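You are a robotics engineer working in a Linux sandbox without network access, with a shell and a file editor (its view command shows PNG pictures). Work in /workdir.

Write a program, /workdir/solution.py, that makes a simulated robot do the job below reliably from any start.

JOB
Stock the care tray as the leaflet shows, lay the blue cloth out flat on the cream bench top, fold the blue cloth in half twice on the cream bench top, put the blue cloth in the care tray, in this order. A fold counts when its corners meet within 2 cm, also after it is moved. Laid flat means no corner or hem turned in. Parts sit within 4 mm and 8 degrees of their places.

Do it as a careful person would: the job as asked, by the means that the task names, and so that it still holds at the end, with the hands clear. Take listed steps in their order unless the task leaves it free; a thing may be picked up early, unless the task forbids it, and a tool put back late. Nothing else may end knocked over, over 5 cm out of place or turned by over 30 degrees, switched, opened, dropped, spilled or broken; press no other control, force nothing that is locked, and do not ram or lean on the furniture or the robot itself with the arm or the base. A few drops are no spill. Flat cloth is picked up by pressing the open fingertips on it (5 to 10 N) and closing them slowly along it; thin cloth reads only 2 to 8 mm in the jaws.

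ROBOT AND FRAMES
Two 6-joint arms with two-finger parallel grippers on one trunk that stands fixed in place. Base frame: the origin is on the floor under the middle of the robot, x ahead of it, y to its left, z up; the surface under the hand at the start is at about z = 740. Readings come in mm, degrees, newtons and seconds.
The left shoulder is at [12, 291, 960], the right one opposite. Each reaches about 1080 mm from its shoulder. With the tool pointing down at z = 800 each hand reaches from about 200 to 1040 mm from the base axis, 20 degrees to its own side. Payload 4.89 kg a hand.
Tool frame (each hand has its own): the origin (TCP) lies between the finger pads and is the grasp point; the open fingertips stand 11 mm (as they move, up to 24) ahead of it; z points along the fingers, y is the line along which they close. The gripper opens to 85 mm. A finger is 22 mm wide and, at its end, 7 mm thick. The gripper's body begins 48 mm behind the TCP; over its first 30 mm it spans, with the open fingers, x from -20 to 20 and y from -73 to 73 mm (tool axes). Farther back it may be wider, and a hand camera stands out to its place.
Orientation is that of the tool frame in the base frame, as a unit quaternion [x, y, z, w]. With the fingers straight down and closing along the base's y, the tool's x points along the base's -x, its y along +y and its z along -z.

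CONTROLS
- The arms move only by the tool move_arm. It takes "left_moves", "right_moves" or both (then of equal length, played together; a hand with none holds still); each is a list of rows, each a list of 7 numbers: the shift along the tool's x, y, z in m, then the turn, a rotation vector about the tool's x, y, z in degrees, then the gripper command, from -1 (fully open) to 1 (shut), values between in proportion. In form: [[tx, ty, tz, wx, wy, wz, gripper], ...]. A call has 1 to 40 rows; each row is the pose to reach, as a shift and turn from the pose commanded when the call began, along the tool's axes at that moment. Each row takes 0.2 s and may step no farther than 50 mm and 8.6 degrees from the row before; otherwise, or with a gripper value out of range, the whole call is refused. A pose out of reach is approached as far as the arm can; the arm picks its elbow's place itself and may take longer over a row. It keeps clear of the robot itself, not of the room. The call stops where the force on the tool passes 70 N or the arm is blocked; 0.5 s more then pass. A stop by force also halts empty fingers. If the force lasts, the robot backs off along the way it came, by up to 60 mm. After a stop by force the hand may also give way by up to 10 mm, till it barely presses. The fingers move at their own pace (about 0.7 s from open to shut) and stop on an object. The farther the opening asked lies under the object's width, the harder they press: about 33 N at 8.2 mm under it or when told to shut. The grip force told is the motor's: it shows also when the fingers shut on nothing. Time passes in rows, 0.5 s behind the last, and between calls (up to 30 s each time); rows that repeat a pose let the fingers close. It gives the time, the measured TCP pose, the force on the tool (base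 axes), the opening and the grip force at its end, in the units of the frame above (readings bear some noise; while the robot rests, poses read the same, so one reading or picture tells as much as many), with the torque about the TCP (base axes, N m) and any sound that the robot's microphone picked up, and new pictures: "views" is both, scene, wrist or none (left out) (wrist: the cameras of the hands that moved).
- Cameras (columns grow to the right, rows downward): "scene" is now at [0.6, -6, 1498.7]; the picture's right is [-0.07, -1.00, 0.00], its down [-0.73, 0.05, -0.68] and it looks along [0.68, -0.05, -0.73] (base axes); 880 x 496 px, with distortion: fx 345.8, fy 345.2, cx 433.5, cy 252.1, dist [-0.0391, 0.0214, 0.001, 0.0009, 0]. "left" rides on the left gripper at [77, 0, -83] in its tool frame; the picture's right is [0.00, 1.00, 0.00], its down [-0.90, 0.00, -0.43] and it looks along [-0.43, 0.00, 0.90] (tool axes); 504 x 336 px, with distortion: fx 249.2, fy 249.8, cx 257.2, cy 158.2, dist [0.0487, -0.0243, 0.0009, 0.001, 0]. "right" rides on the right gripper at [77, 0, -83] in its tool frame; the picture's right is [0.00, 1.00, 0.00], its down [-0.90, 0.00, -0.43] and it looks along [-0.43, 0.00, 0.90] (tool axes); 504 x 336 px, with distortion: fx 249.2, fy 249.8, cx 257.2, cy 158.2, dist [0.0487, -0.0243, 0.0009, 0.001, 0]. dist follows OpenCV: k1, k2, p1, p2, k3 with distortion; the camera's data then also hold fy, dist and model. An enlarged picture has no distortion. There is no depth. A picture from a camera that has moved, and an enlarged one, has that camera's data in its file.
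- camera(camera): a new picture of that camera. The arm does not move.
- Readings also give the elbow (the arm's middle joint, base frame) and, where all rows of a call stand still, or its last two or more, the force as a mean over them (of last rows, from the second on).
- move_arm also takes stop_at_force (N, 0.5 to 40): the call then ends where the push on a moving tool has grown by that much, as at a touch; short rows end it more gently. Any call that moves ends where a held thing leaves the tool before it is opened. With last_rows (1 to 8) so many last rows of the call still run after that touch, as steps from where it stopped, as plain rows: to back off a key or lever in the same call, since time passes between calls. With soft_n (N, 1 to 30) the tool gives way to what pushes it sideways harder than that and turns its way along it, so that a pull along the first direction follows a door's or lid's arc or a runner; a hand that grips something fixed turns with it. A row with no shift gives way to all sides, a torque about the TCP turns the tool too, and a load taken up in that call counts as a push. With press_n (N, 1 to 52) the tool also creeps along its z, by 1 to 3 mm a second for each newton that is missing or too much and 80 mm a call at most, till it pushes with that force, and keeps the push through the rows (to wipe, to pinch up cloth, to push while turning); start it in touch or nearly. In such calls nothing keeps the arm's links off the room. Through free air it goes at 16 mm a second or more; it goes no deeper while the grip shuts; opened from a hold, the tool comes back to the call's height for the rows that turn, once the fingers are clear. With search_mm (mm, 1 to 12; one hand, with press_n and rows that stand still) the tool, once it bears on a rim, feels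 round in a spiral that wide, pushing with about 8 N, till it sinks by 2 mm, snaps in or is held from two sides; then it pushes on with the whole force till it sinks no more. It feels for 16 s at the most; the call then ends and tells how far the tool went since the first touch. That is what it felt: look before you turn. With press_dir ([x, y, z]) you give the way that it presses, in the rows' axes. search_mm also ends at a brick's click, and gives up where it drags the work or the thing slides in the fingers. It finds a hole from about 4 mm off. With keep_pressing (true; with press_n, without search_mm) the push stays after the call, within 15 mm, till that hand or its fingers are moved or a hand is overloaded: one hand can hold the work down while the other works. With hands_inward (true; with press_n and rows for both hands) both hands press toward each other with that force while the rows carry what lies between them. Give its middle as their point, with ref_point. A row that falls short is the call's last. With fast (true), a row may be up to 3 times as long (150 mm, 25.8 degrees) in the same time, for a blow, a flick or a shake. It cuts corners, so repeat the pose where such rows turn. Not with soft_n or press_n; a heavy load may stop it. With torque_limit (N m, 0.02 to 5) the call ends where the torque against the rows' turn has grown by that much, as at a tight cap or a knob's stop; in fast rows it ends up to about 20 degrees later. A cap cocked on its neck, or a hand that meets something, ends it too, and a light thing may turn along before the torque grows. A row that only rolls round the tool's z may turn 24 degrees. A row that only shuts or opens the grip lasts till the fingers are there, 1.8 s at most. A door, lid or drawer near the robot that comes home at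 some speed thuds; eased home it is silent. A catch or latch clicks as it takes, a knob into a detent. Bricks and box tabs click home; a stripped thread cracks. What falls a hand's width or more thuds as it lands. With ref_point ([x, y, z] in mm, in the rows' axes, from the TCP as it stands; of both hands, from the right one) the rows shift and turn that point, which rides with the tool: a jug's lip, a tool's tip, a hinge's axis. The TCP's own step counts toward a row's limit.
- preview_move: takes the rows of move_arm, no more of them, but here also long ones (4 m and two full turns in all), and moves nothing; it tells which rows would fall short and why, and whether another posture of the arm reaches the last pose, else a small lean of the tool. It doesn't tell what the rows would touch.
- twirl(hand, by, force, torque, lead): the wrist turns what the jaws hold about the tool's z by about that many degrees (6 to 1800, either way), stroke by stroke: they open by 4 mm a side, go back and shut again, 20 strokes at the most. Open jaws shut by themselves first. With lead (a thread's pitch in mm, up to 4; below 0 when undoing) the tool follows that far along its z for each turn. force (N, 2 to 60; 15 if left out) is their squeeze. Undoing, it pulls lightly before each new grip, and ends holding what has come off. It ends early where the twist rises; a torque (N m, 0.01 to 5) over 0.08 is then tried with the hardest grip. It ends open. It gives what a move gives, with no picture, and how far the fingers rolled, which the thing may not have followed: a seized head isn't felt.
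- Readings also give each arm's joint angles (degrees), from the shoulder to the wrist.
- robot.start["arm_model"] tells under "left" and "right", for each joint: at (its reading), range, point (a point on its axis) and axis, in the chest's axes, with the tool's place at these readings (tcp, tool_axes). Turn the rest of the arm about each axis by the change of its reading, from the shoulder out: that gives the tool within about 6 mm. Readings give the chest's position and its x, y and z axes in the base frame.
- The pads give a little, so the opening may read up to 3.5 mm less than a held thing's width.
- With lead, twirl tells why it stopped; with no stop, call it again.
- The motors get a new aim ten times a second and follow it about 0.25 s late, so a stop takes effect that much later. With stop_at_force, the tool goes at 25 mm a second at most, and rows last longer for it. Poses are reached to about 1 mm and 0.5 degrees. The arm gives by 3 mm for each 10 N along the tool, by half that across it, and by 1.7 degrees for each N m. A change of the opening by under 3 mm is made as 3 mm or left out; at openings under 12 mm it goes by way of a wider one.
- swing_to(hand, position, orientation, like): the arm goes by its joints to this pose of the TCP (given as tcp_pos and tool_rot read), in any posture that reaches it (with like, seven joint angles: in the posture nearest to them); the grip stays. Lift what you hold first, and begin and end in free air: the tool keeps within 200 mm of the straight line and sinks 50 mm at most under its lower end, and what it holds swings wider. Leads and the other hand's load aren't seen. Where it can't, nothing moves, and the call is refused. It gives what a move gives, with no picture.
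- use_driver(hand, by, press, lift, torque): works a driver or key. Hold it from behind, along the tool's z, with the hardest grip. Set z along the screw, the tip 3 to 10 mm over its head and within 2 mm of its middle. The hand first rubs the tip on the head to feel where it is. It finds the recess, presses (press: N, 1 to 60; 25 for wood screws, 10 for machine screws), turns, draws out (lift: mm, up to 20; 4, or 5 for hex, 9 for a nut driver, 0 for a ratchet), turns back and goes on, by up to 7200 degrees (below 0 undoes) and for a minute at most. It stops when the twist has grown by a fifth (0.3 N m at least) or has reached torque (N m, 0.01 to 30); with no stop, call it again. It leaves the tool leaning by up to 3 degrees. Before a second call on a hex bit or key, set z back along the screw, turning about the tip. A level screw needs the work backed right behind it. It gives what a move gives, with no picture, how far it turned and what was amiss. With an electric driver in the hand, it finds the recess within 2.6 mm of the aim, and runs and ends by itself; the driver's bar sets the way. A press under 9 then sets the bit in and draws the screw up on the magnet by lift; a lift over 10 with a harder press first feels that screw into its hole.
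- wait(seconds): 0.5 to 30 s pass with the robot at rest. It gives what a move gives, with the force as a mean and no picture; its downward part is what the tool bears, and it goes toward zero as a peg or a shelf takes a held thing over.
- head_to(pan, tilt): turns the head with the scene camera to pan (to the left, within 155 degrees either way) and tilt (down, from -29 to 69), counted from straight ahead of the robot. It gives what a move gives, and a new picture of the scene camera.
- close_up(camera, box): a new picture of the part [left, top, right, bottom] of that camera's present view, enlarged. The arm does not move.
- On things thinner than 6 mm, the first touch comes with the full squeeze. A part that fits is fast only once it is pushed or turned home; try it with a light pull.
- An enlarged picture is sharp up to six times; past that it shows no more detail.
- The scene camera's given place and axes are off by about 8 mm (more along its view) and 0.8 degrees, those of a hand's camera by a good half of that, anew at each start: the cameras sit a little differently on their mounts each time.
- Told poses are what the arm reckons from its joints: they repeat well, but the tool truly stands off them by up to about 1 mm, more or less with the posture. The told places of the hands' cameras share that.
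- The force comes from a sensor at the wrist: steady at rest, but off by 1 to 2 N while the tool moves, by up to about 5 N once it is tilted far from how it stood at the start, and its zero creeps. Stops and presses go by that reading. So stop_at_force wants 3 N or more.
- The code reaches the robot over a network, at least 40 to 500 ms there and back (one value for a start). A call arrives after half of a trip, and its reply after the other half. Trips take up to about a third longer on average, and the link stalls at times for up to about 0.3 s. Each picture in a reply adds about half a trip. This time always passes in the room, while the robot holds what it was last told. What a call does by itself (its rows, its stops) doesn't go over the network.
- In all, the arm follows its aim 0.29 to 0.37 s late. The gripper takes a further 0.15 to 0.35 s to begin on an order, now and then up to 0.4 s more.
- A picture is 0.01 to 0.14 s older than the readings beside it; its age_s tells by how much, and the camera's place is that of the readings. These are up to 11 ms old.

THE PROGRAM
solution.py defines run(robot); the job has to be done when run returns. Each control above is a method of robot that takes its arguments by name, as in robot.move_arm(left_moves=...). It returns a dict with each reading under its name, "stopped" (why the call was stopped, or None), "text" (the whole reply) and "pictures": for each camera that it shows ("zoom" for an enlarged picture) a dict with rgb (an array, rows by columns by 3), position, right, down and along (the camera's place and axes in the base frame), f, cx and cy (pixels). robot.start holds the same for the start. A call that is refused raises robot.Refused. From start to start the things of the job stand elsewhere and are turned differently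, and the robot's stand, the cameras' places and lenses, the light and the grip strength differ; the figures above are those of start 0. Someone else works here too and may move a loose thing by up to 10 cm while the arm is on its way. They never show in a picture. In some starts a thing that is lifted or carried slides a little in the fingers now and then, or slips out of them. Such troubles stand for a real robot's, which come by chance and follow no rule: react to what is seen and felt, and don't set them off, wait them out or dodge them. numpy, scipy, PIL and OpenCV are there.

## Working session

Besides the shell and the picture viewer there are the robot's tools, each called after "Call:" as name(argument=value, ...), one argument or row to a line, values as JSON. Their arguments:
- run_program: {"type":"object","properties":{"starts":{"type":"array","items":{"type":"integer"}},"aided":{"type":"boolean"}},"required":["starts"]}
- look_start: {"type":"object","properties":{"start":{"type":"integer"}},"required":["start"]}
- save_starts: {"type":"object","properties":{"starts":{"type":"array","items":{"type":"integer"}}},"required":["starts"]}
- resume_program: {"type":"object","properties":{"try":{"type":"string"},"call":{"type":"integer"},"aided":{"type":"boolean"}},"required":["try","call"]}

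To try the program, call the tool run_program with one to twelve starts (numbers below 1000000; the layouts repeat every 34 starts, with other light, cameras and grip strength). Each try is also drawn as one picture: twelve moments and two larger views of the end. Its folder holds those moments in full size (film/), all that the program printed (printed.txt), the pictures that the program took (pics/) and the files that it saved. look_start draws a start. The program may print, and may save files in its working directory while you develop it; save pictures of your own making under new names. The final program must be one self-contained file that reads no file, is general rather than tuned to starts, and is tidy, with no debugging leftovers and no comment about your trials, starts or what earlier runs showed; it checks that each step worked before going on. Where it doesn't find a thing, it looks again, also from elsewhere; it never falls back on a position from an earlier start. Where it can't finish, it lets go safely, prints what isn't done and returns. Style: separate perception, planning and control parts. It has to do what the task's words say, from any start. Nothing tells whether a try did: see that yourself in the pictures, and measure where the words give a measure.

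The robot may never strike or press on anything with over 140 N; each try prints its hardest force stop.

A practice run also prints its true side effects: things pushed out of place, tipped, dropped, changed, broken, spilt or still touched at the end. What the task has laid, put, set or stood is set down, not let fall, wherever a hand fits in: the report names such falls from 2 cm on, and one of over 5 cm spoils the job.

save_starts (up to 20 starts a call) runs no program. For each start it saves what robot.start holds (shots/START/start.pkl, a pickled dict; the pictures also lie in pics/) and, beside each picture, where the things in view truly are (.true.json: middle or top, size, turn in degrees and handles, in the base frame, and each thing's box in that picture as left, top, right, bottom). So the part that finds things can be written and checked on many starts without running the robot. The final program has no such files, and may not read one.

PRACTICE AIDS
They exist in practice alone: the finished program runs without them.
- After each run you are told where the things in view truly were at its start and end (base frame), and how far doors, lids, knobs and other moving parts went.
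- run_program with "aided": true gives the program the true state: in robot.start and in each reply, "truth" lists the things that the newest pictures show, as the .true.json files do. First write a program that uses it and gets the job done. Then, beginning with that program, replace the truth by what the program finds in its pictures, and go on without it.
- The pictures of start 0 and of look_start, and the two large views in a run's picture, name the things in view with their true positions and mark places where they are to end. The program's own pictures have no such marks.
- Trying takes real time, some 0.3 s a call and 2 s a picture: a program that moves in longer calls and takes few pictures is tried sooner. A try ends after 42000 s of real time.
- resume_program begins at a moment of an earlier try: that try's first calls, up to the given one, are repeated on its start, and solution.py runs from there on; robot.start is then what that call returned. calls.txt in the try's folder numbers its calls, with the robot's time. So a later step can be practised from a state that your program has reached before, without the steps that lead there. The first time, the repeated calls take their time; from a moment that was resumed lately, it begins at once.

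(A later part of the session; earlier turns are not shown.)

```bash
cd /workdir && cat src/a_geometry.py src/b_things.py src/c_view.py
```

```text
"""Stock the care tray, spread the cloth, fold it twice and lay it in the tray.

Parts: geometry, knowledge of the things, perception, planning, control, steps of the job.
Lengths are in mm and angles in degrees, in the robot's base frame.
"""
import itertools
import math
from collections import namedtuple

import cv2
import numpy as np
from scipy import ndimage
from scipy.spatial.transform import Rotation


# ======================================================================================
# Geometry
# ======================================================================================

UP = np.array([0.0, 0.0, 1.0])
HANDS = ("left", "right")
OTHER = {"left": "right", "right": "left"}
Pose = namedtuple("Pose", "p R")


class Trouble(Exception):
    """A step could not be done."""


def norm(v):
    return float(np.linalg.norm(v))


def unit(v):
    return np.asarray(v, float) / max(norm(v), 1e-9)


def at(p, z=0.0):
    """The point over p at height z."""
    return np.array([p[0], p[1], z], float)


def apart(p, q):
    """Distance as seen from above."""
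    return math.hypot(p[0] - q[0], p[1] - q[1])


def heading(angle):
    return np.array([math.cos(math.radians(angle)), math.sin(math.radians(angle)), 0.0])


def bearing(v):
    return math.degrees(math.atan2(v[1], v[0]))


def wrap(angle):
    return (angle + 180.0) % 360.0 - 180.0


def cross(a, b):
    return np.array([a[1] * b[2] - a[2] * b[1], a[2] * b[0] - a[0] * b[2], a[0] * b[1] - a[1] * b[0]])


def rotation(vector):
    """Matrix of a rotation vector given in degrees."""
    return Rotation.from_rotvec(vector, degrees=True).as_matrix()


def rotation_vector(R):
    return Rotation.from_matrix(R).as_rotvec(degrees=True)


def tool_axes(yaw, pitch=0.0):
    """Fingers down, the hand facing yaw with its camera behind; pitch swings the fingers toward yaw."""
    face, c, s = heading(yaw), math.cos(math.radians(pitch)), math.sin(math.radians(pitch))
    return np.column_stack([-c * face - s * UP, heading(yaw + 90), s * face - c * UP])


def leaned(R, toward, angle):
    """R with the fingers swung by angle toward a bearing."""
    return rotation(heading(toward - 90) * angle) @ R


def yaw_of(R):
    return bearing(R[:, 1]) - 90.0


def ring(centre, radius, count):
    """Points of a level circle and their outward directions."""
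    angles = np.arange(count) * 2 * math.pi / count
    outward = np.column_stack([np.cos(angles), np.sin(angles), np.zeros(count)])
    return centre + radius * outward, outward


# ======================================================================================
# The things of the job
# ======================================================================================

# bands: (from height, to height, radius at the lower end, at the upper end, colour);
# hole: its place in the tray; hold: height of the grasp; label: heights of the label's white field.
Kind = namedtuple("Kind", "name radius height bands hole hold label")

LEAFLET_ORDER = (
    Kind("worktop oil bottle", 20.0, 106.0,
         ((0, 77, 20, 20, "brown"), (77, 91, 20, 10, "brown"), (91, 106, 10.5, 10.5, "black")),
         (105.0, 78.0), 65.0, (30, 50)),
    Kind("wood soap bottle", 16.0, 98.0,
         ((0, 72, 16, 16, "green"), (72, 83, 16, 10, "green"), (83, 98, 10.5, 10.5, "white")),
         (105.0, 26.0), 58.0, (30, 51)),
    Kind("beeswax jar", 24.0, 52.0,
         ((0, 39, 23.5, 23.5, "gold"), (39, 52, 24, 24, "gold")), (105.0, -31.0), 51.0, (7, 23)),
    Kind("touch-up stick", 10.5, 70.0,
         ((0, 50, 10.5, 10.5, "red"), (50, 70, 10.5, 10.5, "red")), (79.0, -87.0), 60.0, None),
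    Kind("touch-up pen", 7.0, 72.0,
         ((0, 52, 7, 7, "white"), (52, 72, 7, 7, "black")), (131.0, -87.0), 62.0, None),
)

LABEL_SPAN = 153
BENCH_Z = 740.0
BENCH_WIDTH, BENCH_DEPTH = 1300.0, 800.0


class Placed:
    """Something that stands on the bench: u runs along its yaw, v to the left of that."""

    def __init__(self, centre, yaw):
        self.centre, self.yaw = np.array(centre, float), float(yaw)
        self.axes = np.array([heading(yaw), heading(yaw + 90), UP])

    def point(self, u, v, height=0.0):
        return self.centre + np.array([u, v, height], float) @ self.axes

    def local(self, points):
        return (np.asarray(points, float) - self.centre) @ self.axes.T

    def box_distance(self, points, low, high):
        """Distance from a box given in own axes; negative inside."""
        local = self.local(points)
        out = np.maximum(np.array(low) - local, local - np.array(high))
        return np.linalg.norm(np.maximum(out, 0), axis=-1) + np.minimum(out.max(-1), 0)


class Bench(Placed):
    """Placed by the middle of its front edge."""

    def inset(self, points):
        """How far the points lie inside the top's edges."""
        local = self.local(points)
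        return np.minimum(np.minimum(local[..., 0], BENCH_DEPTH - local[..., 0]),
                          BENCH_WIDTH / 2 - abs(local[..., 1]))


class Leaflet(Placed):
    """Placed by the middle of its foot; it leans back toward its yaw."""
    WIDTH, LENGTH, LEAN = 420.0, 297.0, 27.0
    # Its pictures: across, up the sheet, half width, half height, and how brown they are.
    PICTURES = ((153, 190, 36, 16, 1.0), (51, 190, 36, 16, 0.5), (-51, 190, 36, 16, 0.5), (-153, 195, 48, 35, 0.55),
                (153, 70, 48, 33, 0.5), (51, 72, 46, 30, 0.5), (-51, 70, 36, 16, 1.0), (-153, 64, 45, 33, 1.1))

    @classmethod
    def pattern(cls):
        """Points of the sheet and round it in own axes, and how brown each is."""
        across, up = np.mgrid[-250:251:12.5, -20:290:12.5].reshape(2, -1)
        brown = sum(shade * ((abs(across - v) <= width) & (abs(up - h) <= height))
                    for v, h, width, height, shade in cls.PICTURES)
        lean = math.radians(cls.LEAN)
        return np.column_stack([up * math.sin(lean), across, up * math.cos(lean)]), brown

    def distance(self, points):
        lean, local = math.radians(self.LEAN), self.local(points)
        before = local[..., 2] * math.sin(lean) - local[..., 0] * math.cos(lean)
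        return np.maximum(before, self.box_distance(points, (0, -self.WIDTH / 2, -50), (200, self.WIDTH / 2, 275)))


class Tray(Placed):
    """u runs from the open compartment to the block with the holes."""
    HALF = (155.0, 112.0)
    WALL, RIM, BLOCK_TOP, FLOOR = 8.0, 40.0, 30.0, 6.0
    BLOCK_FROM, PLAY = 55.0, 1.0

    def hole(self, kind, height=BLOCK_TOP):
        return self.point(*kind.hole, height)

    def compartment(self):
        return self.point((self.BLOCK_FROM - self.HALF[0] + self.WALL) / 2, 0, self.FLOOR)

    def footprint_distance(self, points):
        return self.box_distance(points, (-self.HALF[0], -self.HALF[1], -1e3), (*self.HALF, 1e3))

    def support(self, points):
        """Height over the bench of what lies under the points."""
        block = self.local(points)[..., 0] > self.BLOCK_FROM
        return np.where(self.footprint_distance(points) < 0, np.where(block, self.BLOCK_TOP, self.FLOOR), 0.0)

    def distance(self, points):
        (u, v), wall = self.HALF, self.WALL
        boxes = (((self.BLOCK_FROM, -v, -50), (u, v, self.BLOCK_TOP)), ((-u, -v, -50), (wall - u, v, self.RIM)),
                 ((-u, -v, -50), (self.BLOCK_FROM, wall - v, self.RIM)),
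                 ((-u, v - wall, -50), (self.BLOCK_FROM, v, self.RIM)))
        return np.min([self.box_distance(points, *box) for box in boxes], 0)

    @classmethod
    def outline(cls, empty):
        """Points on the top edges in own axes, their outward directions, and which are rims of holes."""
        points, outward, rims = [], [], []
        for kind in empty:
            rim = ring(np.array([*kind.hole, cls.BLOCK_TOP]), kind.radius + cls.PLAY, 32)
            points += list(rim[0])
            outward += list(rim[1])
            rims += [True] * 32
        (u, v), edges = cls.HALF, []
        for side in (-1, 1):
            for inset in (0, cls.WALL):
                edges.append(((25 - u, side * (v - inset), cls.RIM), (40, side * (v - inset), cls.RIM), (0, side, 0)))
            edges.append(((65, side * v, cls.BLOCK_TOP), (u - 10, side * v, cls.BLOCK_TOP), (0, side, 0)))
        edges += [((inset - u, 25 - v, cls.RIM), (inset - u, v - 25, cls.RIM), (-1, 0, 0)) for inset in (0, cls.WALL)]
        edges.append(((u, 10 - v, cls.BLOCK_TOP), (u, v - 10, cls.BLOCK_TOP), (1, 0, 0)))
        for first, last, direction in edges:
            points += list(np.linspace(first, last, 16))
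            outward += [direction] * 16
            rims += [False] * 16
        return np.array(points), np.array(outward, float), np.array(rims)


CLOTH_SIDE = 290.0


# ======================================================================================
# Perception
# ======================================================================================

class View:
    """A picture with its camera. mount corrects the told camera: turn, then shift, in its own axes."""

    def __init__(self, picture, camera, mount):
        self.camera = camera
        self.rgb = np.asarray(picture["rgb"], np.float32)
        self.told = Pose(np.array(picture["position"], float),
                         np.column_stack([picture["right"], picture["down"], picture["along"]]))
        self.focal = np.array([picture["f"], picture.get("fy", picture["f"])], float)
        self.middle = np.array([picture["cx"], picture["cy"]], float)
        self.dist = np.array(picture["dist"], float) if picture.get("dist") is not None else np.zeros(5)
        self.size = np.array(self.rgb.shape[1::-1])
        self.unhidden = np.ones(self.rgb.shape[:2], np.float32)
        self.remount(mount)

    def hide(self, spheres):
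        """Marks the parts of the picture that show the robot, given as spheres."""
        for *centre, radius in spheres:
            depth = (centre - self.eye) @ self.axes[:, 2]
            if depth > max(3 * radius, 0.5 * norm(centre - self.eye)):
                size = (radius + 3) * self.focal[0] / depth
                cv2.circle(self.unhidden, tuple(int(value) for value in self.project(centre)), int(size), 0, -1)
        return self

    def remount(self, mount):
        self.eye = self.told.p + self.told.R @ mount[3:]
        self.axes = self.told.R @ rotation(mount[:3])

    def project(self, points):
        local = (np.asarray(points, float) - self.eye) @ self.axes
        depth = np.maximum(local[..., 2], 1.0)
        x, y = local[..., 0] / depth, local[..., 1] / depth
        if self.dist.any():
            k1, k2, p1, p2, k3 = self.dist
            r = np.minimum(x * x + y * y, 3.0)
            gain = 1 + r * (k1 + r * (k2 + r * k3))
            x, y = (x * gain + 2 * p1 * x * y + p2 * (r + 2 * x * x),
                    y * gain + p1 * (r + 2 * y * y) + 2 * p2 * x * y)
        return np.stack([x, y], -1) * self.focal + self.middle

    def rays(self, pixels):
        flat = (np.asarray(pixels, float).reshape(-1, 2) - self.middle) / self.focal
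        if self.dist.any():
            flat = cv2.undistortPoints(flat[:, None], np.eye(3), self.dist)[:, 0]
        return np.column_stack([flat, np.ones(len(flat))]) @ self.axes.T

    def onto(self, pixels, z):
        """Where the rays through the pixels meet the level plane at z."""
        rays = self.rays(pixels)
        return self.eye + rays * ((z - self.eye[2]) / rays[:, 2])[:, None]

    def _read(self, layer, points, outside):
        pixels = self.project(points).astype(np.float32)
        sheet = pixels.reshape(-1, pixels.shape[-2], 2) if pixels.ndim > 1 else pixels.reshape(1, 1, 2)
        seen = cv2.remap(layer, sheet, None, cv2.INTER_LINEAR, borderValue=(outside,) * 3)
        return seen.reshape(pixels.shape[:-1] + layer.shape[2:])

    def colours(self, points):
        """Colours seen at an array of points, NaN outside the picture."""
        return self._read(self.rgb, points, np.nan)

    def shows(self, points):
        return self._read(self.unhidden, points, 0.0) > 0.5


class Plan:
    """A level grid for redrawing pictures as seen from above: rows run along x, columns along y."""

    def __init__(self, low, high, z, step):
        self.low, self.z, self.step = np.array(low[:2], float), z, step
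        x, y = np.arange(low[0], high[0], step), np.arange(low[1], high[1], step)
        self.points = np.stack(np.broadcast_arrays(x[:, None], y[None, :], float(z)), -1)

    @classmethod
    def around(cls, centre, half, z, step):
        return cls(np.array(centre[:2]) - half, np.array(centre[:2]) + half, z, step)

    def place(self, cells):
        cells = np.asarray(cells, float)
        return np.concatenate([self.low + cells * self.step, np.full(cells.shape[:-1] + (1,), self.z)], -1)

    def cell(self, points):
        return (np.asarray(points, float)[..., :2] - self.low) / self.step

    def read(self, layer, points, outside=0.0):
        cells = np.moveaxis(self.cell(points), -1, 0)
        return ndimage.map_coordinates(np.asarray(layer, np.float32), cells, order=1, cval=outside)


def tones(rgb):
    return np.log(rgb + 8.0)


def find_edges(view, points, outward, reach, brighter_outside=False):
    """The clearest change of colour within reach of each point, along its outward direction.

    Returns the pixels and the heights of the steps found there; 0 where nothing is seen."""
    pace = min(0.25, reach / 12)
    shifts = np.arange(-reach - 1.0, reach + 1.0 + pace / 2, pace)
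    profile = tones(view.colours(points[:, None] + shifts[:, None] * outward[:, None]))
    slope = ndimage.gaussian_filter1d(profile, 0.45 / pace, axis=1, order=1, mode="nearest") / pace
    steps = slope.mean(2) if brighter_outside else np.sqrt((slope ** 2).mean(2))
    steps = np.nan_to_num(steps)
    rows = np.arange(len(points))
    best = np.argmax(steps * np.exp(-0.5 * (shifts / reach) ** 2), 1).clip(1, len(shifts) - 2)
    before, peak, after = steps[rows, best - 1], steps[rows, best], steps[rows, best + 1]
    between = np.clip(0.5 * (after - before) / np.maximum(2 * peak - before - after, 1e-6), -1, 1)
    found = points + (shifts[best] + between * pace)[:, None] * outward
    return view.project(found), np.where(np.isnan(profile).any((1, 2)), 0.0, peak)


def robust_step(design, offsets, weights, trust, moved, tolerances):
    """The change of parameters that explains most of the offsets; trust holds moved plus the change near zero."""
    change = np.zeros(len(trust))
    for tolerance in tolerances:
        scale = np.sqrt(weights) / (1 + ((offsets - design @ change) / tolerance) ** 2)
        change = np.linalg.lstsq(np.vstack([design * scale[:, None], np.diag(trust)]),
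                                 np.r_[offsets * scale, -moved * trust], rcond=None)[0]
    return change
```

```bash
cd /workdir && cat src/f_cloth.py src/i_cloth_plans.py
```

```text
def blueness(view, reference, points):
    """About 1 where the view shows the cloth's colour at the points, about 0 elsewhere, NaN out of sight."""
    shade = shades(view.colours(points), reference)
    return np.minimum((shade[..., 2] - shade[..., 1]) / 0.76, shade[..., 2] / 0.3)


def largest_part(mask):
    labels, count = ndimage.label(mask)
    return labels == 1 + np.argmax(np.bincount(labels.ravel())[1:]) if count else mask


def spot_cloth(view, reference, bench):
    """Points of the bench top that the cloth covers in a view from afar."""
    corners = [bench.point(u, v) for u in (-20, BENCH_DEPTH) for v in (-BENCH_WIDTH / 2, BENCH_WIDTH / 2)]
    plan = Plan(np.min(corners, 0), np.max(corners, 0), BENCH_Z + 10, 5.0)
    blue = (np.nan_to_num(blueness(view, reference, plan.points)) > 0.55) & (bench.inset(plan.points) > 0)
    points = plan.points[largest_part(ndimage.binary_opening(blue))]
    return points if len(points) > 150 else None


# A place to pinch, with the bearing from there into the cloth.
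Pinch = namedtuple("Pinch", "point inward")
# A point of the outline: its index there, its angle, and how much it is like a corner that lies flat (0 to 1).
Tip = namedtuple("Tip", "point inward index angle squareness")


class Outline:
    """The cloth as seen from above: points 1 mm apart, running anticlockwise."""

    def __init__(self, plan, blue):
        mask = ndimage.binary_fill_holes(largest_part(ndimage.binary_opening(np.nan_to_num(blue) > 0.5)))
        self.area = float(mask.sum()) * plan.step ** 2
        self.whole = self.area > 4000 and not (ndimage.binary_dilation(mask, iterations=5) & np.isnan(blue)).any()
        if self.area > 500:
            self.centre = plan.points[mask].mean(0)
            border = max(cv2.findContours(mask.astype(np.uint8), cv2.RETR_EXTERNAL, cv2.CHAIN_APPROX_NONE)[0], key=len)
            points = plan.place(ndimage.gaussian_filter1d(border[:, 0, ::-1].astype(float), 1.0, axis=0, mode="wrap"))
            if np.cross(points - self.centre, np.roll(points, -1, 0) - self.centre)[:, 2].sum() < 0:
                points = points[::-1]
            runs = np.cumsum(np.linalg.norm(points - np.roll(points, 1, 0), axis=1))
            self.points = np.column_stack([np.interp(np.arange(runs[-1]), runs, each, period=runs[-1]) for each in points.T])
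            self.tips = self._tips()

    def run(self, first, count):
        return self.points[(first + np.arange(min(count, 0), max(count, 0))) % len(self.points)]

    def _tips(self):
        ahead, behind = (np.roll(self.points, shift, 0) - self.points for shift in (-25, 25))
        angles = np.degrees(np.arctan2(np.cross(ahead, behind)[:, 2], (ahead * behind).sum(1))) % 360
        tips = []
        for index in np.flatnonzero((angles == ndimage.minimum_filter1d(angles, 41, mode="wrap")) & (angles < 148)):
            point = self.points[index]
            legs = [self.run(index + 8 * way, 70 * way) for way in (1, -1)]
            lines = [fit_line(leg) for leg in legs]
            ways = [way * np.sign(way @ (middle - point)) for middle, way in lines]
            angle = (bearing(ways[1]) - bearing(ways[0])) % 360
            bent = max(abs(np.cross(np.vstack([leg, point]) - middle, way)[:, 2]).max()
                       for leg, (middle, way) in zip(legs, lines))
            squareness = math.exp(-0.5 * ((angle - 90) / 12) ** 2 - 0.5 * (bent / 5) ** 2)
            tips.append(Tip(point, bearing(ahead[index]) + angles[index] / 2, int(index), float(angles[index]), squareness))
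        return tips

    def bulge(self, first, last):
        """How far the outline strays from the straight line, on its way from one tip to another."""
        points = self.run(first.index, (last.index - first.index) % len(self.points))
        return float(abs(np.cross(points - first.point, unit(last.point - first.point))[:, 2]).max())

    def quadrangle(self):
        """The corners of the four lines that fit the outline, anticlockwise, and the outline's distances from them."""
        box = cv2.boxPoints(cv2.minAreaRect(self.points[:, :2].astype(np.float32)))
        corners = sorted((at(corner, self.centre[2]) for corner in box), key=lambda corner: bearing(corner - self.centre))
        for _ in range(3):
            sides = np.array([side_distance(self.points, corners[i], corners[(i + 1) % 4]) for i in range(4)])
            lines = []
            for i in range(4):
                own = self.points[sides.argmin(0) == i]
                lines.append(fit_line(own, 3.0) if len(own) > 10 else (corners[i], unit(corners[(i + 1) % 4] - corners[i])))
            corners = [meeting(lines[i - 1], lines[i]) for i in range(4)]
        return np.array(corners), np.min([side_distance(self.points, corners[i - 1], corners[i]) for i in range(4)], 0)

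    def nearest(self, point):
        return self.points[np.argmin(np.linalg.norm(self.points - point, axis=1))]


def fit_line(points, tolerance=None):
    """A point of the best line and its direction; with a tolerance, points farther off count less."""
    weights = np.ones(len(points))
    for _ in range(4 if tolerance else 1):
        middle = weights @ points / weights.sum()
        way = np.linalg.svd((points - middle) * np.sqrt(weights)[:, None], full_matrices=False)[2][0]
        weights = 1 / (1 + (np.cross(points - middle, way)[:, 2] / (tolerance or 1)) ** 2) ** 2
    return middle, way


def meeting(first, second):
    return first[0] + first[1] * cross(second[0] - first[0], second[1])[2] / (cross(first[1], second[1])[2] or 1e-6)


def side_distance(points, first, last):
    share = np.clip((points - first) @ (last - first) / max(norm(last - first) ** 2, 1e-6), 0, 1)
    return np.linalg.norm(points - first - share[:, None] * (last - first), axis=1)


def see_cloth(views, references, near, bench, z=BENCH_Z + 2):
    """The cloth's outline from views that may each show a part of it; the first view that shows a place counts."""
    plan = Plan.around(near, 380, z, 1.0)
    blue = np.full(plan.points.shape[:2], np.nan)
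    for view, reference in zip(views, references):
        seen = blueness(view, reference, plan.points)
        seen[~(view.shows(plan.points))] = np.nan
        blue = np.where(np.isnan(blue), seen, blue)
    blue[bench.inset(plan.points) < -40] = 0
    return Outline(plan, blue)


PINCH_OPENING = 44.0
HALF = CLOTH_SIDE / 2
# Ways down for hanging cloth: how far before the end, and how high, the fingertips are.
TRAIL = ((440, 395), (390, 350), (35, 22))
SPREAD = ((345, 275), (275, 215), (30, 21))


def fingertips_at(point, axes, opening=0.0):
    """The pose whose fingertips are over the point, with their lowest edge at its height."""
    lead, lean = fingertip_lead(opening), axes[2, 0]
    middle = (lead - 4) * axes[:, 2] - 4 * np.clip(lean * 10, -1, 1) * axes[:, 0]
    return Pose(at(point - middle, point[2] - lead * axes[2, 2] + 11 * abs(lean)), axes)


def pinch_pose(arm, world, point, yaw, opening=PINCH_OPENING):
    """Both fingertips level at the point, the hand leaning no more than it has to. None if it cannot."""
    for pitch in (0, 8, -8, 16, -16, 24, -24, 32, -32):
        pose = fingertips_at(point, tool_axes(yaw, pitch), opening)
        if (min(arm.slack(pose), arm.slack(Pose(pose.p + UP * 70, pose.R))) > 8
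                and world.clearance(arm.spheres(pose, opening)) > 4):
            return pose
    return None


def air_pose(arm, point, axes):
    """The fingertips at the point, with these axes or leaning farther outward."""
    for lean in range(0, 45, 4):
        pose = fingertips_at(point, leaned(axes, bearing(point - arm.base), lean))
        if arm.slack(pose) > 8:
            return pose
    return None


def lean_of(pose):
    return math.degrees(math.acos(min(1.0, -pose.R[2, 2])))


def things_margin(world, points):
    return np.minimum(world.tray.footprint_distance(points), world.distance(points + UP * 15))


def clear_way(arms, world, stations):
    """Whether the hands can go through their stations in step."""
    if any(pose is None for poses in stations.values() for pose in poses):
        return False
    for legs in zip(*(zip(poses, poses[1:]) for poses in stations.values())):
        paths = [[first] + arms[hand].between(first, last, 5) for hand, (first, last) in zip(stations, legs)]
        for poses in zip(*paths):
            spheres = [arms[hand].spheres(pose, 20.0) for hand, pose in zip(stations, poses)]
            if (min(arms[hand].slack(pose) for hand, pose in zip(stations, poses)) < 1
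                    or min(world.clearance(each) for each in spheres) < 3
                    or len(spheres) == 2 and gap_between(*spheres) < 8):
                return False
    return True


def laying(arms, world, holds, ends, toward, profile):
    """Stations that lift held cloth and lay it down, moving toward a bearing. None if there is no way.

    holds: the hands' present poses; ends: their last points and yaws."""
    stations, back, top = {}, heading(toward + 180), profile[0][1]
    starts = {hand: at(end.point + back * profile[0][0], BENCH_Z + top) for hand, end in ends.items()}
    shares = (0.0, 0.25, 0.5, 0.75, 1.0)
    route = [[at(holds[hand].p + share * (starts[hand] - holds[hand].p), BENCH_Z + 20) for share in shares] for hand in ends]
    crossing = world.tray.footprint_distance(np.mean(route, 0)).min() < 10
    for hand, end in ends.items():
        arm, now, last = arms[hand], holds[hand], pinch_pose(arms[hand], world, end.point, end.inward)
        if last is None:
            return None
        if crossing:
            rise = [air_pose(arm, at(now.p, BENCH_Z + top + 110), now.R),
                    air_pose(arm, (at(now.p, BENCH_Z + top) + 2 * starts[hand]) / 3 + UP * 110, last.R)]
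        else:
            rise = [air_pose(arm, at((2 * now.p + starts[hand]) / 3, max(now.p[2], BENCH_Z + 0.75 * top)), now.R)]
        down = [air_pose(arm, end.point + back * before + UP * height, last.R) for before, height in profile]
        stations[hand] = [now] + rise + down + [fingertips_at(end.point + UP * 2, last.R)]
    return stations if clear_way(arms, world, stations) else None


def plan_lay(arms, world, pinches, ends, toward, profile, opening=PINCH_OPENING):
    """The best way to pinch the cloth and lay it down; each hand may face into the cloth or away from it.

    Returns its cost, the turn added to each hand's yaw and the stations, or None."""
    plans = []
    for turns in itertools.product((0, 180), repeat=len(pinches)):
        turns = dict(zip(pinches, turns))
        holds = {hand: pinch_pose(arms[hand], world, pinch.point, pinch.inward + turns[hand], opening)
                 for hand, pinch in pinches.items()}
        turned = {hand: Pinch(end.point, end.inward + turns[hand]) for hand, end in ends.items()}
        stations = None not in holds.values() and laying(arms, world, holds, turned, toward, profile)
        if stations:
            cost = sum(lean_of(poses[0]) + lean_of(poses[-1]) + 0.02 * turns[hand]
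                       + 0.03 * abs(wrap(yaw_of(poses[-1].R) - arms[hand].facing(poses[-1])))
                       + 0.03 * abs(wrap(yaw_of(poses[0].R) - arms[hand].facing(poses[0])))
                       for hand, poses in stations.items())
            plans.append((cost, turns, stations))
    return min(plans, key=lambda plan: plan[0], default=None)


def free_margin(world, points):
    """How far the points are from the bench's edges and from all things on it."""
    return np.minimum(world.bench.inset(points), things_margin(world, points))


def stretch_for(arm, points, yaw):
    """A cost that grows where the arm has to lean to pinch at the points with this yaw."""
    reach = (points - arm.base) * (1, 1, 0)
    distance = np.linalg.norm(reach, axis=-1)
    return 0.02 * distance + 0.3 * np.maximum(distance - 870, 0) / np.maximum(abs(reach @ heading(yaw)) / distance, 0.2)


def hem_ends(site, way, span=CLOTH_SIDE - 24, shift=0.0):
    """Where the hands end when they lay the cloth on the site moving along its u (way 1) or against it (-1)."""
    return {hand: Pinch(site.point(way * (HALF - 12), side * span / 2 + shift), site.yaw + bearing((-way, -side)))
            for hand, side in (("left", 1), ("right", -1))}


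def plan_site(arms, world):
    """Where to spread the cloth: a square whose left side the left hand reaches, and its right side the right one."""
    centres = Plan.around(world.tray.centre, 560, BENCH_Z, 12.0).points.reshape(-1, 3)
    centres = centres[free_margin(world, centres) > HALF]
    border = np.array([(u, v, 0) for u in (-1, -0.5, 0, 0.5, 1) for v in (-1, -0.5, 0, 0.5, 1) if max(abs(u), abs(v)) == 1])
    run_up = np.array([(u, v, 0) for u in (-1.3, 1.3) for v in (-1, 0, 1)])
    options = []
    for yaw in world.bench.yaw + np.arange(-60, 61, 7.5):
        axes = Placed((0, 0, 0), yaw).axes * HALF
        margin = np.minimum(free_margin(world, centres[:, None] + border @ axes).min(1),
                            things_margin(world, centres[:, None] + run_up @ axes).min(1) + 15)
        cost = 1.2 * np.maximum(55 - margin, 0) + 0.05 * abs(yaw) + sum(
            stretch_for(arms[hand], centres + np.array([way, side, 0]) @ axes, yaw + bearing((way, side)))
            for hand, side in (("left", 1), ("right", -1)) for way in (1, -1))
        options += [(cost[i], Placed(centres[i], yaw)) for i in np.flatnonzero(margin > 12)]
    for _, site in sorted(options, key=lambda option: option[0])[:120]:
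        if all(plan_lay(arms, world, hem_ends(site, way), hem_ends(site, way), site.yaw + 90 - 90 * way, SPREAD)
               for way in (1, -1)):
            return site
    return None


def trail_lines(arms, world, site):
    """Ends and bearings for trailing the cloth so that one hand gets at its tip and the other at its sides."""
    ends = Plan.around(site.centre, 300, BENCH_Z, 20.0).points.reshape(-1, 3)
    shape = np.array([(0, 0, 0), (-270, -90, 0), (-270, 90, 0), (-400, 0, 0), (-140, -50, 0), (-140, 50, 0)])
    options = []
    for toward in site.yaw + np.r_[-150:-29:15, 30:151:15]:
        points = ends[:, None] + shape @ Placed((0, 0, 0), toward).axes
        margin = free_margin(world, points).min(1)
        hand = "right" if wrap(toward - site.yaw) < 0 else "left"
        cost = (1.2 * np.maximum(55 - margin, 0) + stretch_for(arms[hand], ends, toward)
                + stretch_for(arms[OTHER[hand]], points[:, 1], toward + 70)
                + stretch_for(arms[OTHER[hand]], points[:, 2], toward - 70) + 0.1 * abs(abs(wrap(toward - site.yaw)) - 90)
                + 0.03 * np.linalg.norm(points[:, 4:].mean(1) - site.centre, axis=1))
        best = np.argmin(np.where(margin > 10, cost, 1e6))
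        if margin[best] > 10:
            options.append((cost[best], ends[best], toward))
    return [option[1:] for option in sorted(options, key=lambda option: option[0])]


def bite(tip, depth=16.0):
    return Pinch(at(tip.point, BENCH_Z) + heading(tip.inward) * depth, tip.inward)


def plan_trail(arms, world, lines, tip):
    """Stations for one hand that takes the cloth by a tip and trails it out, or None."""
    for end, toward in lines[:6]:
        plans = [plan_lay(arms, world, {hand: bite(tip)}, {hand: Pinch(end, toward + 180)}, toward, TRAIL) for hand in HANDS]
        if any(plans):
            return min(filter(None, plans), key=lambda plan: plan[0])[2]
    return None


def plan_spread(arms, world, site, outline, tips):
    """How both hands take the cloth by two tips and lay it on the site with the same face up.

    Returns the way along the site, the turns added to the hands' yaws and the stations, or None."""
    plans = []
    for left, right in (tips, tips[::-1]):
        across = left.point - right.point
        if abs(wrap(bearing(across) - site.yaw - 90)) < 105:
            way = 1 if cross(across, outline.centre - right.point)[2] > 0 else -1
            pinches = {"left": bite(left), "right": bite(right)}
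            ends = hem_ends(site, way, min(apart(pinches["left"].point, pinches["right"].point), CLOTH_SIDE))
            plan = plan_lay(arms, world, pinches, ends, site.yaw + 90 - 90 * way, SPREAD)
            if plan:
                plans.append((plan[0], way, *plan[1:]))
    return min(plans, key=lambda plan: plan[0])[1:] if plans else None


def choose_tips(outline, trailed, laid):
    """What to take the cloth by next, the best first: pairs of tips for both hands, or single tips.

    trailed: where one hand last let go of it; laid: where both hands did."""
    def fresh(tip):
        return min(apart(tip.point, place) for place in laid or [trailed if trailed is not None else (0, 0)]) > 55

    def pointed(tip):
        return float(np.clip((135 - tip.angle) / 45, 0, 1))

    choices = []
    for first, last in itertools.permutations(outline.tips, 2):
        span, bulge = apart(first.point, last.point), outline.bulge(first, last)
        if 245 < span < 310 and bulge < 22:
            merit = 1.5 * min(first.squareness, last.squareness) + 0.5 * (first.squareness + last.squareness)
            choices.append((merit + 0.3 * (pointed(first) + pointed(last)) + 0.3 * (fresh(first) + fresh(last))
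                            - 0.01 * bulge - 0.006 * abs(span - CLOTH_SIDE), (first, last)))
    for tip in outline.tips:
        choices.append((0.3 * pointed(tip) + 0.5 * tip.squareness + 0.002 * apart(tip.point, outline.centre), (tip,)))
    if trailed is not None and outline.tips:
        head = min(outline.tips, key=lambda tip: apart(tip.point, trailed))
        tail = max(outline.tips, key=lambda tip: apart(tip.point, trailed))
        length, axis = apart(head.point, tail.point), unit(tail.point - head.point)
        note("kite", length)
        if length < 355:
            choices.append((1.5, (tail,)))
        for tip in outline.tips:
            span, aside = apart(tip.point, head.point), abs(cross(axis, tip.point - head.point)[2])
            if 200 < span < 330 and apart(tip.point, tail.point) > 60:
                choices.append(((1.3 if length >= 355 else 0.5) + tip.squareness + 0.4 * pointed(tip) + 0.003 * aside
                                - 0.005 * abs(span - 280), (head, tip)))
    return [tips for _, tips in sorted(choices, key=lambda choice: -choice[0])]
```

```bash
cd /workdir && cat src/g_arms.py src/m_control.py
```

```text
# ======================================================================================
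# Planning
# ======================================================================================

CAMERA_ON_TOOL = np.array([77.0, 0.0, -83.0])
FULL_OPENING = 85.0


def fingertip_lead(opening):
    """How far the fingertips stand ahead of the TCP."""
    return 24.0 - 13.0 * (opening / FULL_OPENING) ** 2.3


def hand_spheres(opening):
    """Fingers, gripper body and camera as spheres (x, y, z, radius) in the tool's frame."""
    half, tip = opening / 2, fingertip_lead(opening)
    spheres = [(0, 0, z, 39) for z in (-95, -130, -165)] + [(0, 0, -70, 24), (45, 0, -100, 17), (77, 0, -90, 25)]
    for side in (-1, 1):
        spheres += [(x, side * (half + 4), z, 5) for x in (-6, 6) for z in (tip - 5, tip - 15)]
        spheres += [(0, side * (half + 10), tip - 30, 12), (0, side * (half + 14), tip - 48, 16),
                    (0, side * (38 + half * 0.38), -62, 20)]
    return np.array(spheres, float)


class Arm:
    """Reach and bulk of one arm, with its elbow up."""
    UPPER, FORE, OFFSET, WRIST, TOOL = 425.0, 392.0, 134.0, 100.0, 242.0
    ROLL = 171.0

    def __init__(self, hand, start):
        self.hand, self.side = hand, 1.0 if hand == "left" else -1.0
        self.base = np.array(start["chest position"], float) + start["arm_model"][hand]["point"][0]

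    def facing(self, pose):
        """Bearing of the plane in which the arm bends."""
        reach = pose.p - self.TOOL * pose.R[:, 2] - self.base
        return bearing(reach) + self.side * math.degrees(math.asin(self.OFFSET / max(apart(reach, (0, 0)), 135.0)))

    def _wrist(self, pose):
        outward = heading(self.facing(pose))
        normal = np.array([-outward[1], outward[0], 0.0])
        link = unit(cross(pose.R[:, 2], normal))
        centre = pose.p - self.TOOL * pose.R[:, 2]
        knuckle = centre - self.WRIST * link - self.base
        return outward, -self.side * normal, link, centre, knuckle @ outward, knuckle[2]

    def slack(self, pose):
        """Room left to the ends of the arm's range, in mm; negative out of reach."""
        _, _, link, _, out, up = self._wrist(pose)
        stretch = math.hypot(out, up)
        roll = math.degrees(math.acos(min(max(-link @ pose.R[:, 0], -1.0), 1.0)))
        return min(self.UPPER + self.FORE - stretch, stretch - 260.0, 5.0 * (self.ROLL - roll))

    def spheres(self, pose, opening):
        outward, inward, link, centre, out, up = self._wrist(pose)
        stretch = min(math.hypot(out, up), self.UPPER + self.FORE)
        rise = math.atan2(up, out) + math.acos(min(1.0, (self.UPPER ** 2 + stretch ** 2 - self.FORE ** 2)
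                                                   / (2 * self.UPPER * stretch)))
        elbow = self.base + self.UPPER * (math.cos(rise) * outward + math.sin(rise) * UP)
        end = self.base + out * outward + up * UP
        knuckle = centre - self.WRIST * link
        links = ((self.base + 138 * inward, elbow + 138 * inward, 6, 62), (elbow + 150 * inward, elbow, 3, 62),
                 (elbow, end, 8, 46), (end - 15 * inward, knuckle, 4, 44), (knuckle - 15 * link, centre, 3, 44),
                 (centre - 15 * pose.R[:, 2], centre + 50 * pose.R[:, 2], 2, 44))
        parts = [np.column_stack([first + np.outer(np.arange(count) / (count - 1), last - first), [radius] * count])
                 for first, last, count, radius in links]
        hand = hand_spheres(opening)
        hand[:, :3] = pose.p + hand[:, :3] @ pose.R.T
        return np.vstack(parts + [hand])

    def _lean_and_yaw(self, pose):
        axis = cross(-UP, pose.R[:, 2])
        lean = unit(axis) * math.degrees(math.atan2(norm(axis), -pose.R[2, 2]))
        facing = self.facing(pose)
        return lean, facing + wrap(yaw_of(rotation(-lean) @ pose.R) - facing)

    def steps_between(self, first, last, pace):
        (lean, yaw), (last_lean, last_yaw) = self._lean_and_yaw(first), self._lean_and_yaw(last)
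        turn = math.hypot(norm(last_lean - lean), last_yaw - yaw)
        return max(1, math.ceil(norm(last.p - first.p) / pace), math.ceil(turn / 7.5))

    def between(self, first, last, count):
        """count poses up to the last one, rolling the way round that the wrist allows."""
        (lean, yaw), (last_lean, last_yaw) = self._lean_and_yaw(first), self._lean_and_yaw(last)
        return [Pose(first.p + t * (last.p - first.p),
                     rotation(lean + t * (last_lean - lean)) @ tool_axes(yaw + t * (last_yaw - yaw)))
                for t in np.arange(1, count + 1) / count]

    def reaching(self, yaw, place, slack=15.0, most=36):
        """The pose with this yaw that leans outward no more than it has to; place gives the TCP for the axes."""
        upright = tool_axes(yaw)
        outward = bearing(place(upright) - self.base)
        for lean in range(0, most + 1, 3):
            axes = leaned(upright, outward, lean)
            pose = Pose(place(axes), axes)
            if self.slack(pose) >= slack:
                return pose
        return None

    def viewpoint(self, target, distance, yaw, sight=(-12.0, 0.0), most=36):
        """A pose from which the hand's camera sees the target; sight: angles from the tool's z to its x and y."""
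        ray = unit([math.tan(math.radians(sight[0])), math.tan(math.radians(sight[1])), 1.0])
        return self.reaching(yaw, lambda axes: target - axes @ (ray * distance + CAMERA_ON_TOOL), most=most)

    def rest(self):
        """Out of the way, and out of the scene camera's sight of the bench."""
        return Pose(np.array([400.0, self.side * 520.0, 1060.0]), tool_axes(0))


def gap_between(spheres, others):
    distances = np.linalg.norm(spheres[:, None, :3] - others[None, :, :3], axis=2)
    return float((distances - spheres[:, 3:] - others[:, 3]).min())


def item_spheres(item):
    kind = item.kind
    heights = np.linspace(kind.radius, kind.height - kind.radius, 4)
    return np.column_stack([item.foot + heights[:, None] * item.axis, [kind.radius * 1.25] * 4])


def item_distance(item, points):
    along = (points - item.foot) @ item.axis
    radial = np.linalg.norm(points - item.foot - along[..., None] * item.axis, axis=-1)
    distances = []
    for low, high, radius, _, _ in item.kind.bands:
        out = np.stack([radial - radius, np.maximum(low - along, along - high)], -1)
        distances.append(np.linalg.norm(np.maximum(out, 0), axis=-1) + np.minimum(out.max(-1), 0))
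    return np.min(distances, 0)


class World:
    """What is known of the things on the bench. heap: spheres round the cloth while it is to be left alone."""

    def __init__(self):
        self.bench = self.tray = self.leaflet = self.heap = None
        self.items = {}
        self.stocked = []

    def empty_holes(self):
        return [kind for kind in LEAFLET_ORDER if kind not in self.stocked]

    def standing(self):
        seated = [Item(kind, self.tray.hole(kind, Tray.FLOOR), UP) for kind in self.stocked]
        return seated + [item for kind, item in self.items.items() if kind not in self.stocked]

    def distance(self, points, but=None):
        """From the points to the nearest thing, leaving out the item of one kind."""
        distances = [thing.distance(points) for thing in (self.tray, self.leaflet) if thing]
        distances += [item_distance(item, points) for item in self.standing() if item.kind is not but]
        if self.heap is not None:
            distances.append(np.linalg.norm(points[..., None, :] - self.heap, axis=-1).min(-1) - 35)
        return np.min(distances, 0) if distances else np.full(points.shape[:-1], 1e3)

    def resting_places(self, plan, kind, in_tray=False):
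        """The places of the plan where an item could be."""
        points = plan.points.reshape(-1, 3)
        points = points[self.bench.inset(points) > 0]
        heights = self.tray.support(points)
        points = (points + heights[:, None] * UP)[(heights == 0) | in_tray]
        return points[self.distance(points + UP * kind.radius, kind) > kind.radius - 8]

    def roomy_places(self, near, kind):
        """Places on the bench with room all round, the nearest first."""
        points = self.resting_places(Plan.around(near, 500, BENCH_Z, 50.0), kind)
        points = points[(self.distance(points + UP * 20, kind) > 85) & (self.bench.inset(points) > 70)]
        return sorted(points, key=lambda point: apart(point, near))

    def clearance(self, spheres, but=None):
        """From the spheres to the nearest thing, and from all but the fingers to the bench."""
        bulky = spheres[spheres[:, 3] > 16]
        return float(min((self.distance(spheres[:, :3], but) - spheres[:, 3]).min(),
                         (bulky[:, 2] - bulky[:, 3] - BENCH_Z).min(initial=1e3)))


def plan_route(arm, world, start, goal, opening, others, load=None, pace=45.0):
    """Poses from start to goal that keep clear of things and of the other arm, as low and direct as may be.

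    load: the held item, in the tool's frame."""
    def room(pose):
        spheres = arm.spheres(pose, opening)
        free = min(world.clearance(spheres, load and load.kind), gap_between(spheres, others) - 15)
        if load:
            carried = item_spheres(Item(load.kind, pose.p + pose.R @ load.foot, pose.R @ load.axis))
            free = min(free, (world.distance(carried[:, :3], load.kind) - carried[:, 3]).min() + 12)
        return free

    needed = min(20.0, room(start) - 2, room(goal) - 2)
    low = max(start.p[2], goal.p[2])
    detours = [[]]
    for pull in (0.0, 0.12, 0.3):
        for z in (low, low + 30, low + 70, low + 130):
            detours.append([Pose(at(pose.p + pull * (arm.base - pose.p), z), pose.R) for pose in (start, goal)])
    detours.append([Pose(start.p + UP * 40, start.R), arm.rest(), Pose(goal.p + UP * 40, goal.R)])
    for detour in detours:
        stations, poses = [start] + detour + [goal], []
        for first, last in zip(stations, stations[1:]):
            if norm(last.p - first.p) > 0.01 or last is goal or not np.allclose(first.R, last.R):
                poses += arm.between(first, last, arm.steps_between(first, last, pace))
        halfway = [Pose((a.p + b.p) / 2, b.R) for a, b in zip([start] + poses, poses)]
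        if all(arm.slack(pose) > 1 for pose in poses) and all(room(pose) >= needed for pose in poses + halfway):
            return poses
    return None


# ======================================================================================
# Control
# ======================================================================================

class Control:
    """The robot's arms, grippers and cameras."""

    def __init__(self, robot, world):
        self.robot, self.world, self.state = robot, world, dict(robot.start)
        self.arms = {hand: Arm(hand, robot.start) for hand in HANDS}
        self.asked = {hand: min(self.opening(hand), FULL_OPENING) for hand in HANDS}
        self.loads = dict.fromkeys(HANDS)
        self.mounts = {camera: np.zeros(6) for camera in ("scene", *HANDS)}

    def call(self, control, **arguments):
        reply = getattr(self.robot, control)(**arguments)
        self.state.update(reply)
        return reply

    def pose(self, hand):
        return Pose(np.array(self.state[hand + "_tcp_pos"], float),
                    Rotation.from_quat(self.state[hand + "_tool_rot"]).as_matrix())

    def opening(self, hand):
        return float(self.state[hand + "_opening"])

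    def force(self, hand):
        return np.array(self.state[hand + "_ft_force"], float)

    def carried(self, hand):
        load, pose = self.loads[hand], self.pose(hand)
        return Item(load.kind, pose.p + pose.R @ load.foot, pose.R @ load.axis)

    def spheres(self, hand):
        return self.arms[hand].spheres(self.pose(hand), self.opening(hand))

    def _rows(self, hand, poses, openings):
        """Rows count from the commanded pose, which lies off the measured one by what the arm gives."""
        now, force = self.pose(hand), self.force(hand)
        give = (now.R.T @ force) * (0.15, 0.15, 0.3) if norm(force) > 3 else np.zeros(3)
        return [[*((now.R.T @ (pose.p - now.p) + give) / 1000).tolist(), *rotation_vector(now.R.T @ pose.R).tolist(),
                 1 - 2 * min(max(float(opening), 0.0), FULL_OPENING) / FULL_OPENING]
                for pose, opening in zip(poses, openings)]

    def play(self, paths, openings=None, **options):
        """Plays equally long lists of poses, by hand. Returns why the move stopped early, or None."""
        count = len(next(iter(paths.values())))
        openings = {hand: np.broadcast_to((openings or self.asked).get(hand, self.asked[hand]), count)
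                    for hand in paths}
        for first in range(0, count, 40):
            part = slice(first, first + 40)
            reply = self.call("move_arm", **options, **{hand + "_moves": self._rows(hand, path[part], openings[hand][part])
                                                        for hand, path in paths.items()})
            self.asked.update({hand: float(openings[hand][part][-1]) for hand in paths})
            if reply["stopped"]:
                return reply["stopped"]
            if not options and any(norm(self.pose(hand).p - path[part][-1].p) > 12 for hand, path in paths.items()):
                return "fell short"
        return None

    def move(self, stations, pace=45.0, openings=None, **options):
        """Moves the hands in step along straight lines through their stations."""
        paths = {hand: [self.pose(hand)] for hand in stations}
        for goals in zip(*stations.values()):
            count = max(self.arms[hand].steps_between(paths[hand][-1], goal, pace) for hand, goal in zip(stations, goals))
            for hand, goal in zip(stations, goals):
                paths[hand] += self.arms[hand].between(paths[hand][-1], goal, count)
        return self.play({hand: path[1:] for hand, path in paths.items()}, openings, **options)

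    def lift(self, hands, height, pace=30.0):
        """Straight up, or as far as the arms reach."""
        goals = {}
        for hand in hands:
            now = self.pose(hand)
            poses = [Pose(now.p + UP * height * share, now.R) for share in (1.0, 0.75, 0.5, 0.25)]
            goals[hand] = [next((pose for pose in poses if self.arms[hand].slack(pose) > 2), now)]
        return self.move(goals, pace)

    def grip(self, hands, opening, **options):
        return self.play({hand: [self.pose(hand)] for hand in hands}, dict.fromkeys(hands, opening), **options)

    def route(self, hand, goal, opening=None, pace=45.0):
        width = max(self.opening(hand), opening or 0.0)
        return plan_route(self.arms[hand], self.world, self.pose(hand), goal, width, self.spheres(OTHER[hand]),
                          self.loads[hand], pace)

    def travel(self, hand, goal, opening=None, pace=45.0):
        """Takes a hand to a pose in free air by a clear way. Returns why it did not get there, or None."""
        poses = self.route(hand, goal, opening, pace)
        if poses is None:
            return "no clear way"
        return self.play({hand: poses}, None if opening is None else {hand: opening})

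    def rest(self, hands=HANDS):
        for hand in sorted(hands, key=lambda hand: -self.pose(hand).p[2]):
            goal, now = self.arms[hand].rest(), self.pose(hand)
            if norm(now.p - goal.p) > 10:
                self.travel(hand, goal)

    def _view(self, picture, camera):
        return View(picture, camera, self.mounts[camera]).hide(np.vstack([self.spheres(hand) for hand in HANDS]))

    def turn_head(self, target):
        sight = np.asarray(target, float) - self.robot.start["pictures"]["scene"]["position"]
        reply = self.call("head_to", pan=bearing(sight), tilt=math.degrees(math.atan2(-sight[2], apart(sight, (0, 0)))))
        return self._view(reply["pictures"]["scene"], "scene")

    def look(self, camera):
        return self._view(self.call("camera", camera=camera)["pictures"][camera], camera)

    def enlarge(self, view, points, margin=0.0):
        """An enlarged picture of the part of the camera's present view that holds the points."""
        points = np.atleast_2d(points)
        pixels = view.project(points)
        pad = margin * view.focal[0] / max(((points - view.eye) @ view.axes[:, 2]).min(), 30.0)
        low = np.clip(pixels.min(0) - pad, 0, view.size - 24)
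        high = np.clip(pixels.max(0) + pad, low + 24, view.size)
        reply = self.call("close_up", camera=view.camera, box=[int(value) for value in (*low, *high)])
        return self._view(reply["pictures"]["zoom"], view.camera)

    def look_closely(self, camera, points, margin):
        return self.enlarge(self.look(camera), points, margin)
```

```bash
cd /workdir && cat src/q_cloth.py
```

```text
class ClothHandling:
    """Looks at the cloth, pinches it and lays it down."""

    def __init__(self, control, survey):
        self.control, self.survey, self.world, self.arms = control, survey, control.world, control.arms
        self.near = None

    def find(self):
        """Finds the cloth anywhere on the bench, from the head."""
        control, world = self.control, self.world
        control.rest()
        for aside in (0, 350, -350):
            view = control.turn_head(world.bench.point(250, aside))
            points = spot_cloth(view, self.survey.reference(view), world.bench)
            if points is not None:
                return at(points.mean(0), BENCH_Z)
        raise Trouble("the blue cloth was not found")

    def look(self, distance=480):
        """The cloth's whole outline, from a hand's camera."""
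        control, views = self.control, []
        for attempt in range(5):
            if self.near is None:
                self.near, views = self.find(), []
            hand = self.survey.overlook(self.near, distance + 20 * attempt, sights=(-30, -20, -5))
            if hand:
                box = [self.near + (x, y, 0) for x in (-0.45 * distance, 0.45 * distance) for y in (-0.45 * distance, 0.45 * distance)]
                whole = control.look(hand)
                views = [control.enlarge(whole, box), whole] + views
                outline = see_cloth(views, [self.survey.reference(view) for view in views], self.near, self.world.bench)
                if outline.whole:
                    self.near = at(outline.centre, BENCH_Z)
                    show(outline, views)
                    return outline
            self.near = at(outline.centre, BENCH_Z) if hand and outline.area > 4000 else None
        raise Trouble("the blue cloth could not be seen whole")

    def hover(self, poses, opening, height=70):
        """Brings the hands over their poses; a hand without one goes to rest."""
        control = self.control
        control.rest([hand for hand in HANDS if hand not in poses])
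        goals = {hand: Pose(pose.p + UP * height, pose.R) for hand, pose in poses.items()}
        waiting = sorted(goals, key=lambda hand: norm(control.pose(hand).p - goals[hand].p))
        failed = [hand for hand in waiting if control.travel(hand, goals[hand], opening)]
        return not [hand for hand in failed if control.travel(hand, goals[hand], opening)]

    def pinch(self, poses, opening=PINCH_OPENING, force=6):
        """Presses the open fingertips on the cloth and closes them. True if all hands have some of it."""
        control = self.control
        if not self.hover(poses, opening):
            return False
        control.move({hand: [Pose(pose.p + UP * 2, pose.R)] for hand, pose in poses.items()}, 18)
        note("touch", [control.force(hand) for hand in poses])
        control.play({hand: [control.pose(hand)] * 3 for hand in poses}, dict.fromkeys(poses, (opening, opening, 0.0)),
                     press_n=force)
        note("pinched", [(hand, control.opening(hand), control.state[hand + "_grip_force"], lean_of(poses[hand])) for hand in poses])
        return self.holding(poses)

    def holding(self, hands):
        return all(self.control.opening(hand) > 1.2 for hand in hands)

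    def release(self, hands, opening=36.0):
        self.control.grip(hands, opening)
        self.control.lift(hands, 70, 25)

    def give_up(self, hands):
        """Lowers whatever is held till it lies on the bench, and lets go."""
        control = self.control
        for hand in hands:
            if not self.holding([hand]):
                control.grip([hand], PINCH_OPENING)
                control.lift([hand], 70)
                control.rest([hand])
        for hand in hands:
            if self.holding([hand]) and control.asked[hand] < 1:
                now = control.pose(hand)
                control.move({hand: [Pose(at(now.p, min(now.p[2], BENCH_Z + 60)), now.R)]}, 25, stop_at_force=15)
                self.release([hand])
        self.near = None

    def follow(self, stations, pace=30.0):
        """Carries the cloth through the stations. False if a hand has lost it or was stopped."""
        stopped = self.control.move(stations, pace)
        return not stopped and self.holding(stations)


class Spreading(ClothHandling):
    """Lays the cloth out flat."""

    def run(self):
        self.world.heap = None
        self.site = plan_site(self.arms, self.world)
        if self.site is None:
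            raise Trouble("there is no room to spread the cloth")
        self.lines = trail_lines(self.arms, self.world, self.site)
        note("site", self.site.centre, self.site.yaw, self.lines[0])
        self.trailed, self.laid = None, None
        for _ in range(ROUNDS):
            outline = self.look()
            if self.is_square(outline):
                return outline
            trailed, laid = self.trailed, self.laid
            self.trailed = self.laid = None
            for choice in choose_tips(outline, trailed, laid):
                if (self.spread(outline, choice) if len(choice) == 2 else self.trail(choice[0])):
                    break
        raise Trouble("the cloth is not laid out flat")

    def is_square(self, outline):
        corners, misses = outline.quadrangle()
        note("quad", outline.area / CLOTH_SIDE ** 2, [norm(corners[i] - corners[i - 1]) for i in range(4)],
             [norm(corners[i] - corners[i - 2]) for i in range(2)], misses.max(), [norm(outline.nearest(c) - c) for c in corners])
        return outline.area > 0.9 * CLOTH_SIDE ** 2 and misses.max() < 12

    def trail(self, tip):
        """Takes the cloth by a tip and trails it out on the bench. False if there is no way to."""
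        stations = plan_trail(self.arms, self.world, self.lines, tip)
        note("TRAIL", tip.point, tip.angle, tip.squareness, stations and list(stations))
        if not stations:
            return False
        (hand, poses), = stations.items()
        if self.pinch({hand: poses[0]}) and self.follow({hand: poses[1:-3]}) and self.follow({hand: poses[-3:]}, 25):
            self.release([hand])
            self.trailed = at(poses[-1].p, BENCH_Z)
            self.near = (self.trailed + at(poses[-3].p, BENCH_Z)) / 2
        else:
            self.give_up([hand])
        return True

    def spread(self, outline, tips):
        """Takes the cloth by two tips, draws it taut and lays it on the site. False if there is no way to."""
        control, site = self.control, self.site
        plan = plan_spread(self.arms, self.world, site, outline, tips)
        note("SPREAD", [(tip.point, tip.angle, tip.squareness) for tip in tips], apart(tips[0].point, tips[1].point), plan and plan[:2])
        if not plan:
            return False
        way, turns, stations = plan
        if not (self.pinch({hand: poses[0] for hand, poses in stations.items()})
                and self.follow({hand: poses[1:-3] for hand, poses in stations.items()})):
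            self.give_up(HANDS)
            return True
        span = apart(stations["left"][-1].p, stations["right"][-1].p)
        down = {hand: poses[-4:] for hand, poses in stations.items()}
        slack = control.force("right") - control.force("left")
        for wider in range(4, 120, 6):
            tension = (control.force("right") - control.force("left") - slack) @ site.axes[1] / 2
            note("   tension", wider - 4, span, tension, control.opening("left"), control.opening("right"))
            spread = self.widened(down, 6)
            if tension > 0.8 or not spread or not self.holding(HANDS):
                break
            down = spread
            control.move({hand: poses[:1] * 2 for hand, poses in down.items()})
        hang()
        if self.holding(HANDS) and self.follow({hand: poses[1:] for hand, poses in down.items()}, 25):
            self.release(HANDS)
            self.laid = [at(poses[-1].p, BENCH_Z) for poses in down.values()]
            self.near = site.centre
        else:
            self.give_up(HANDS)
        return True

    def widened(self, stations, extra):
        """The stations with the hands farther apart, by moving the hand that has more room. None if neither has."""
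        options = []
        for hand, side in (("left", 1), ("right", -1)):
            poses = [Pose(pose.p + side * extra * self.site.axes[1], pose.R) for pose in stations[hand]]
            room = min(min(self.arms[hand].slack(pose) for pose in poses), free_margin(self.world, at(poses[-1].p, BENCH_Z)) - 20)
            options.append((room, dict(stations, **{hand: poses})))
        room, wider = max(options, key=lambda option: option[0])
        return wider if room > 2 else None
```

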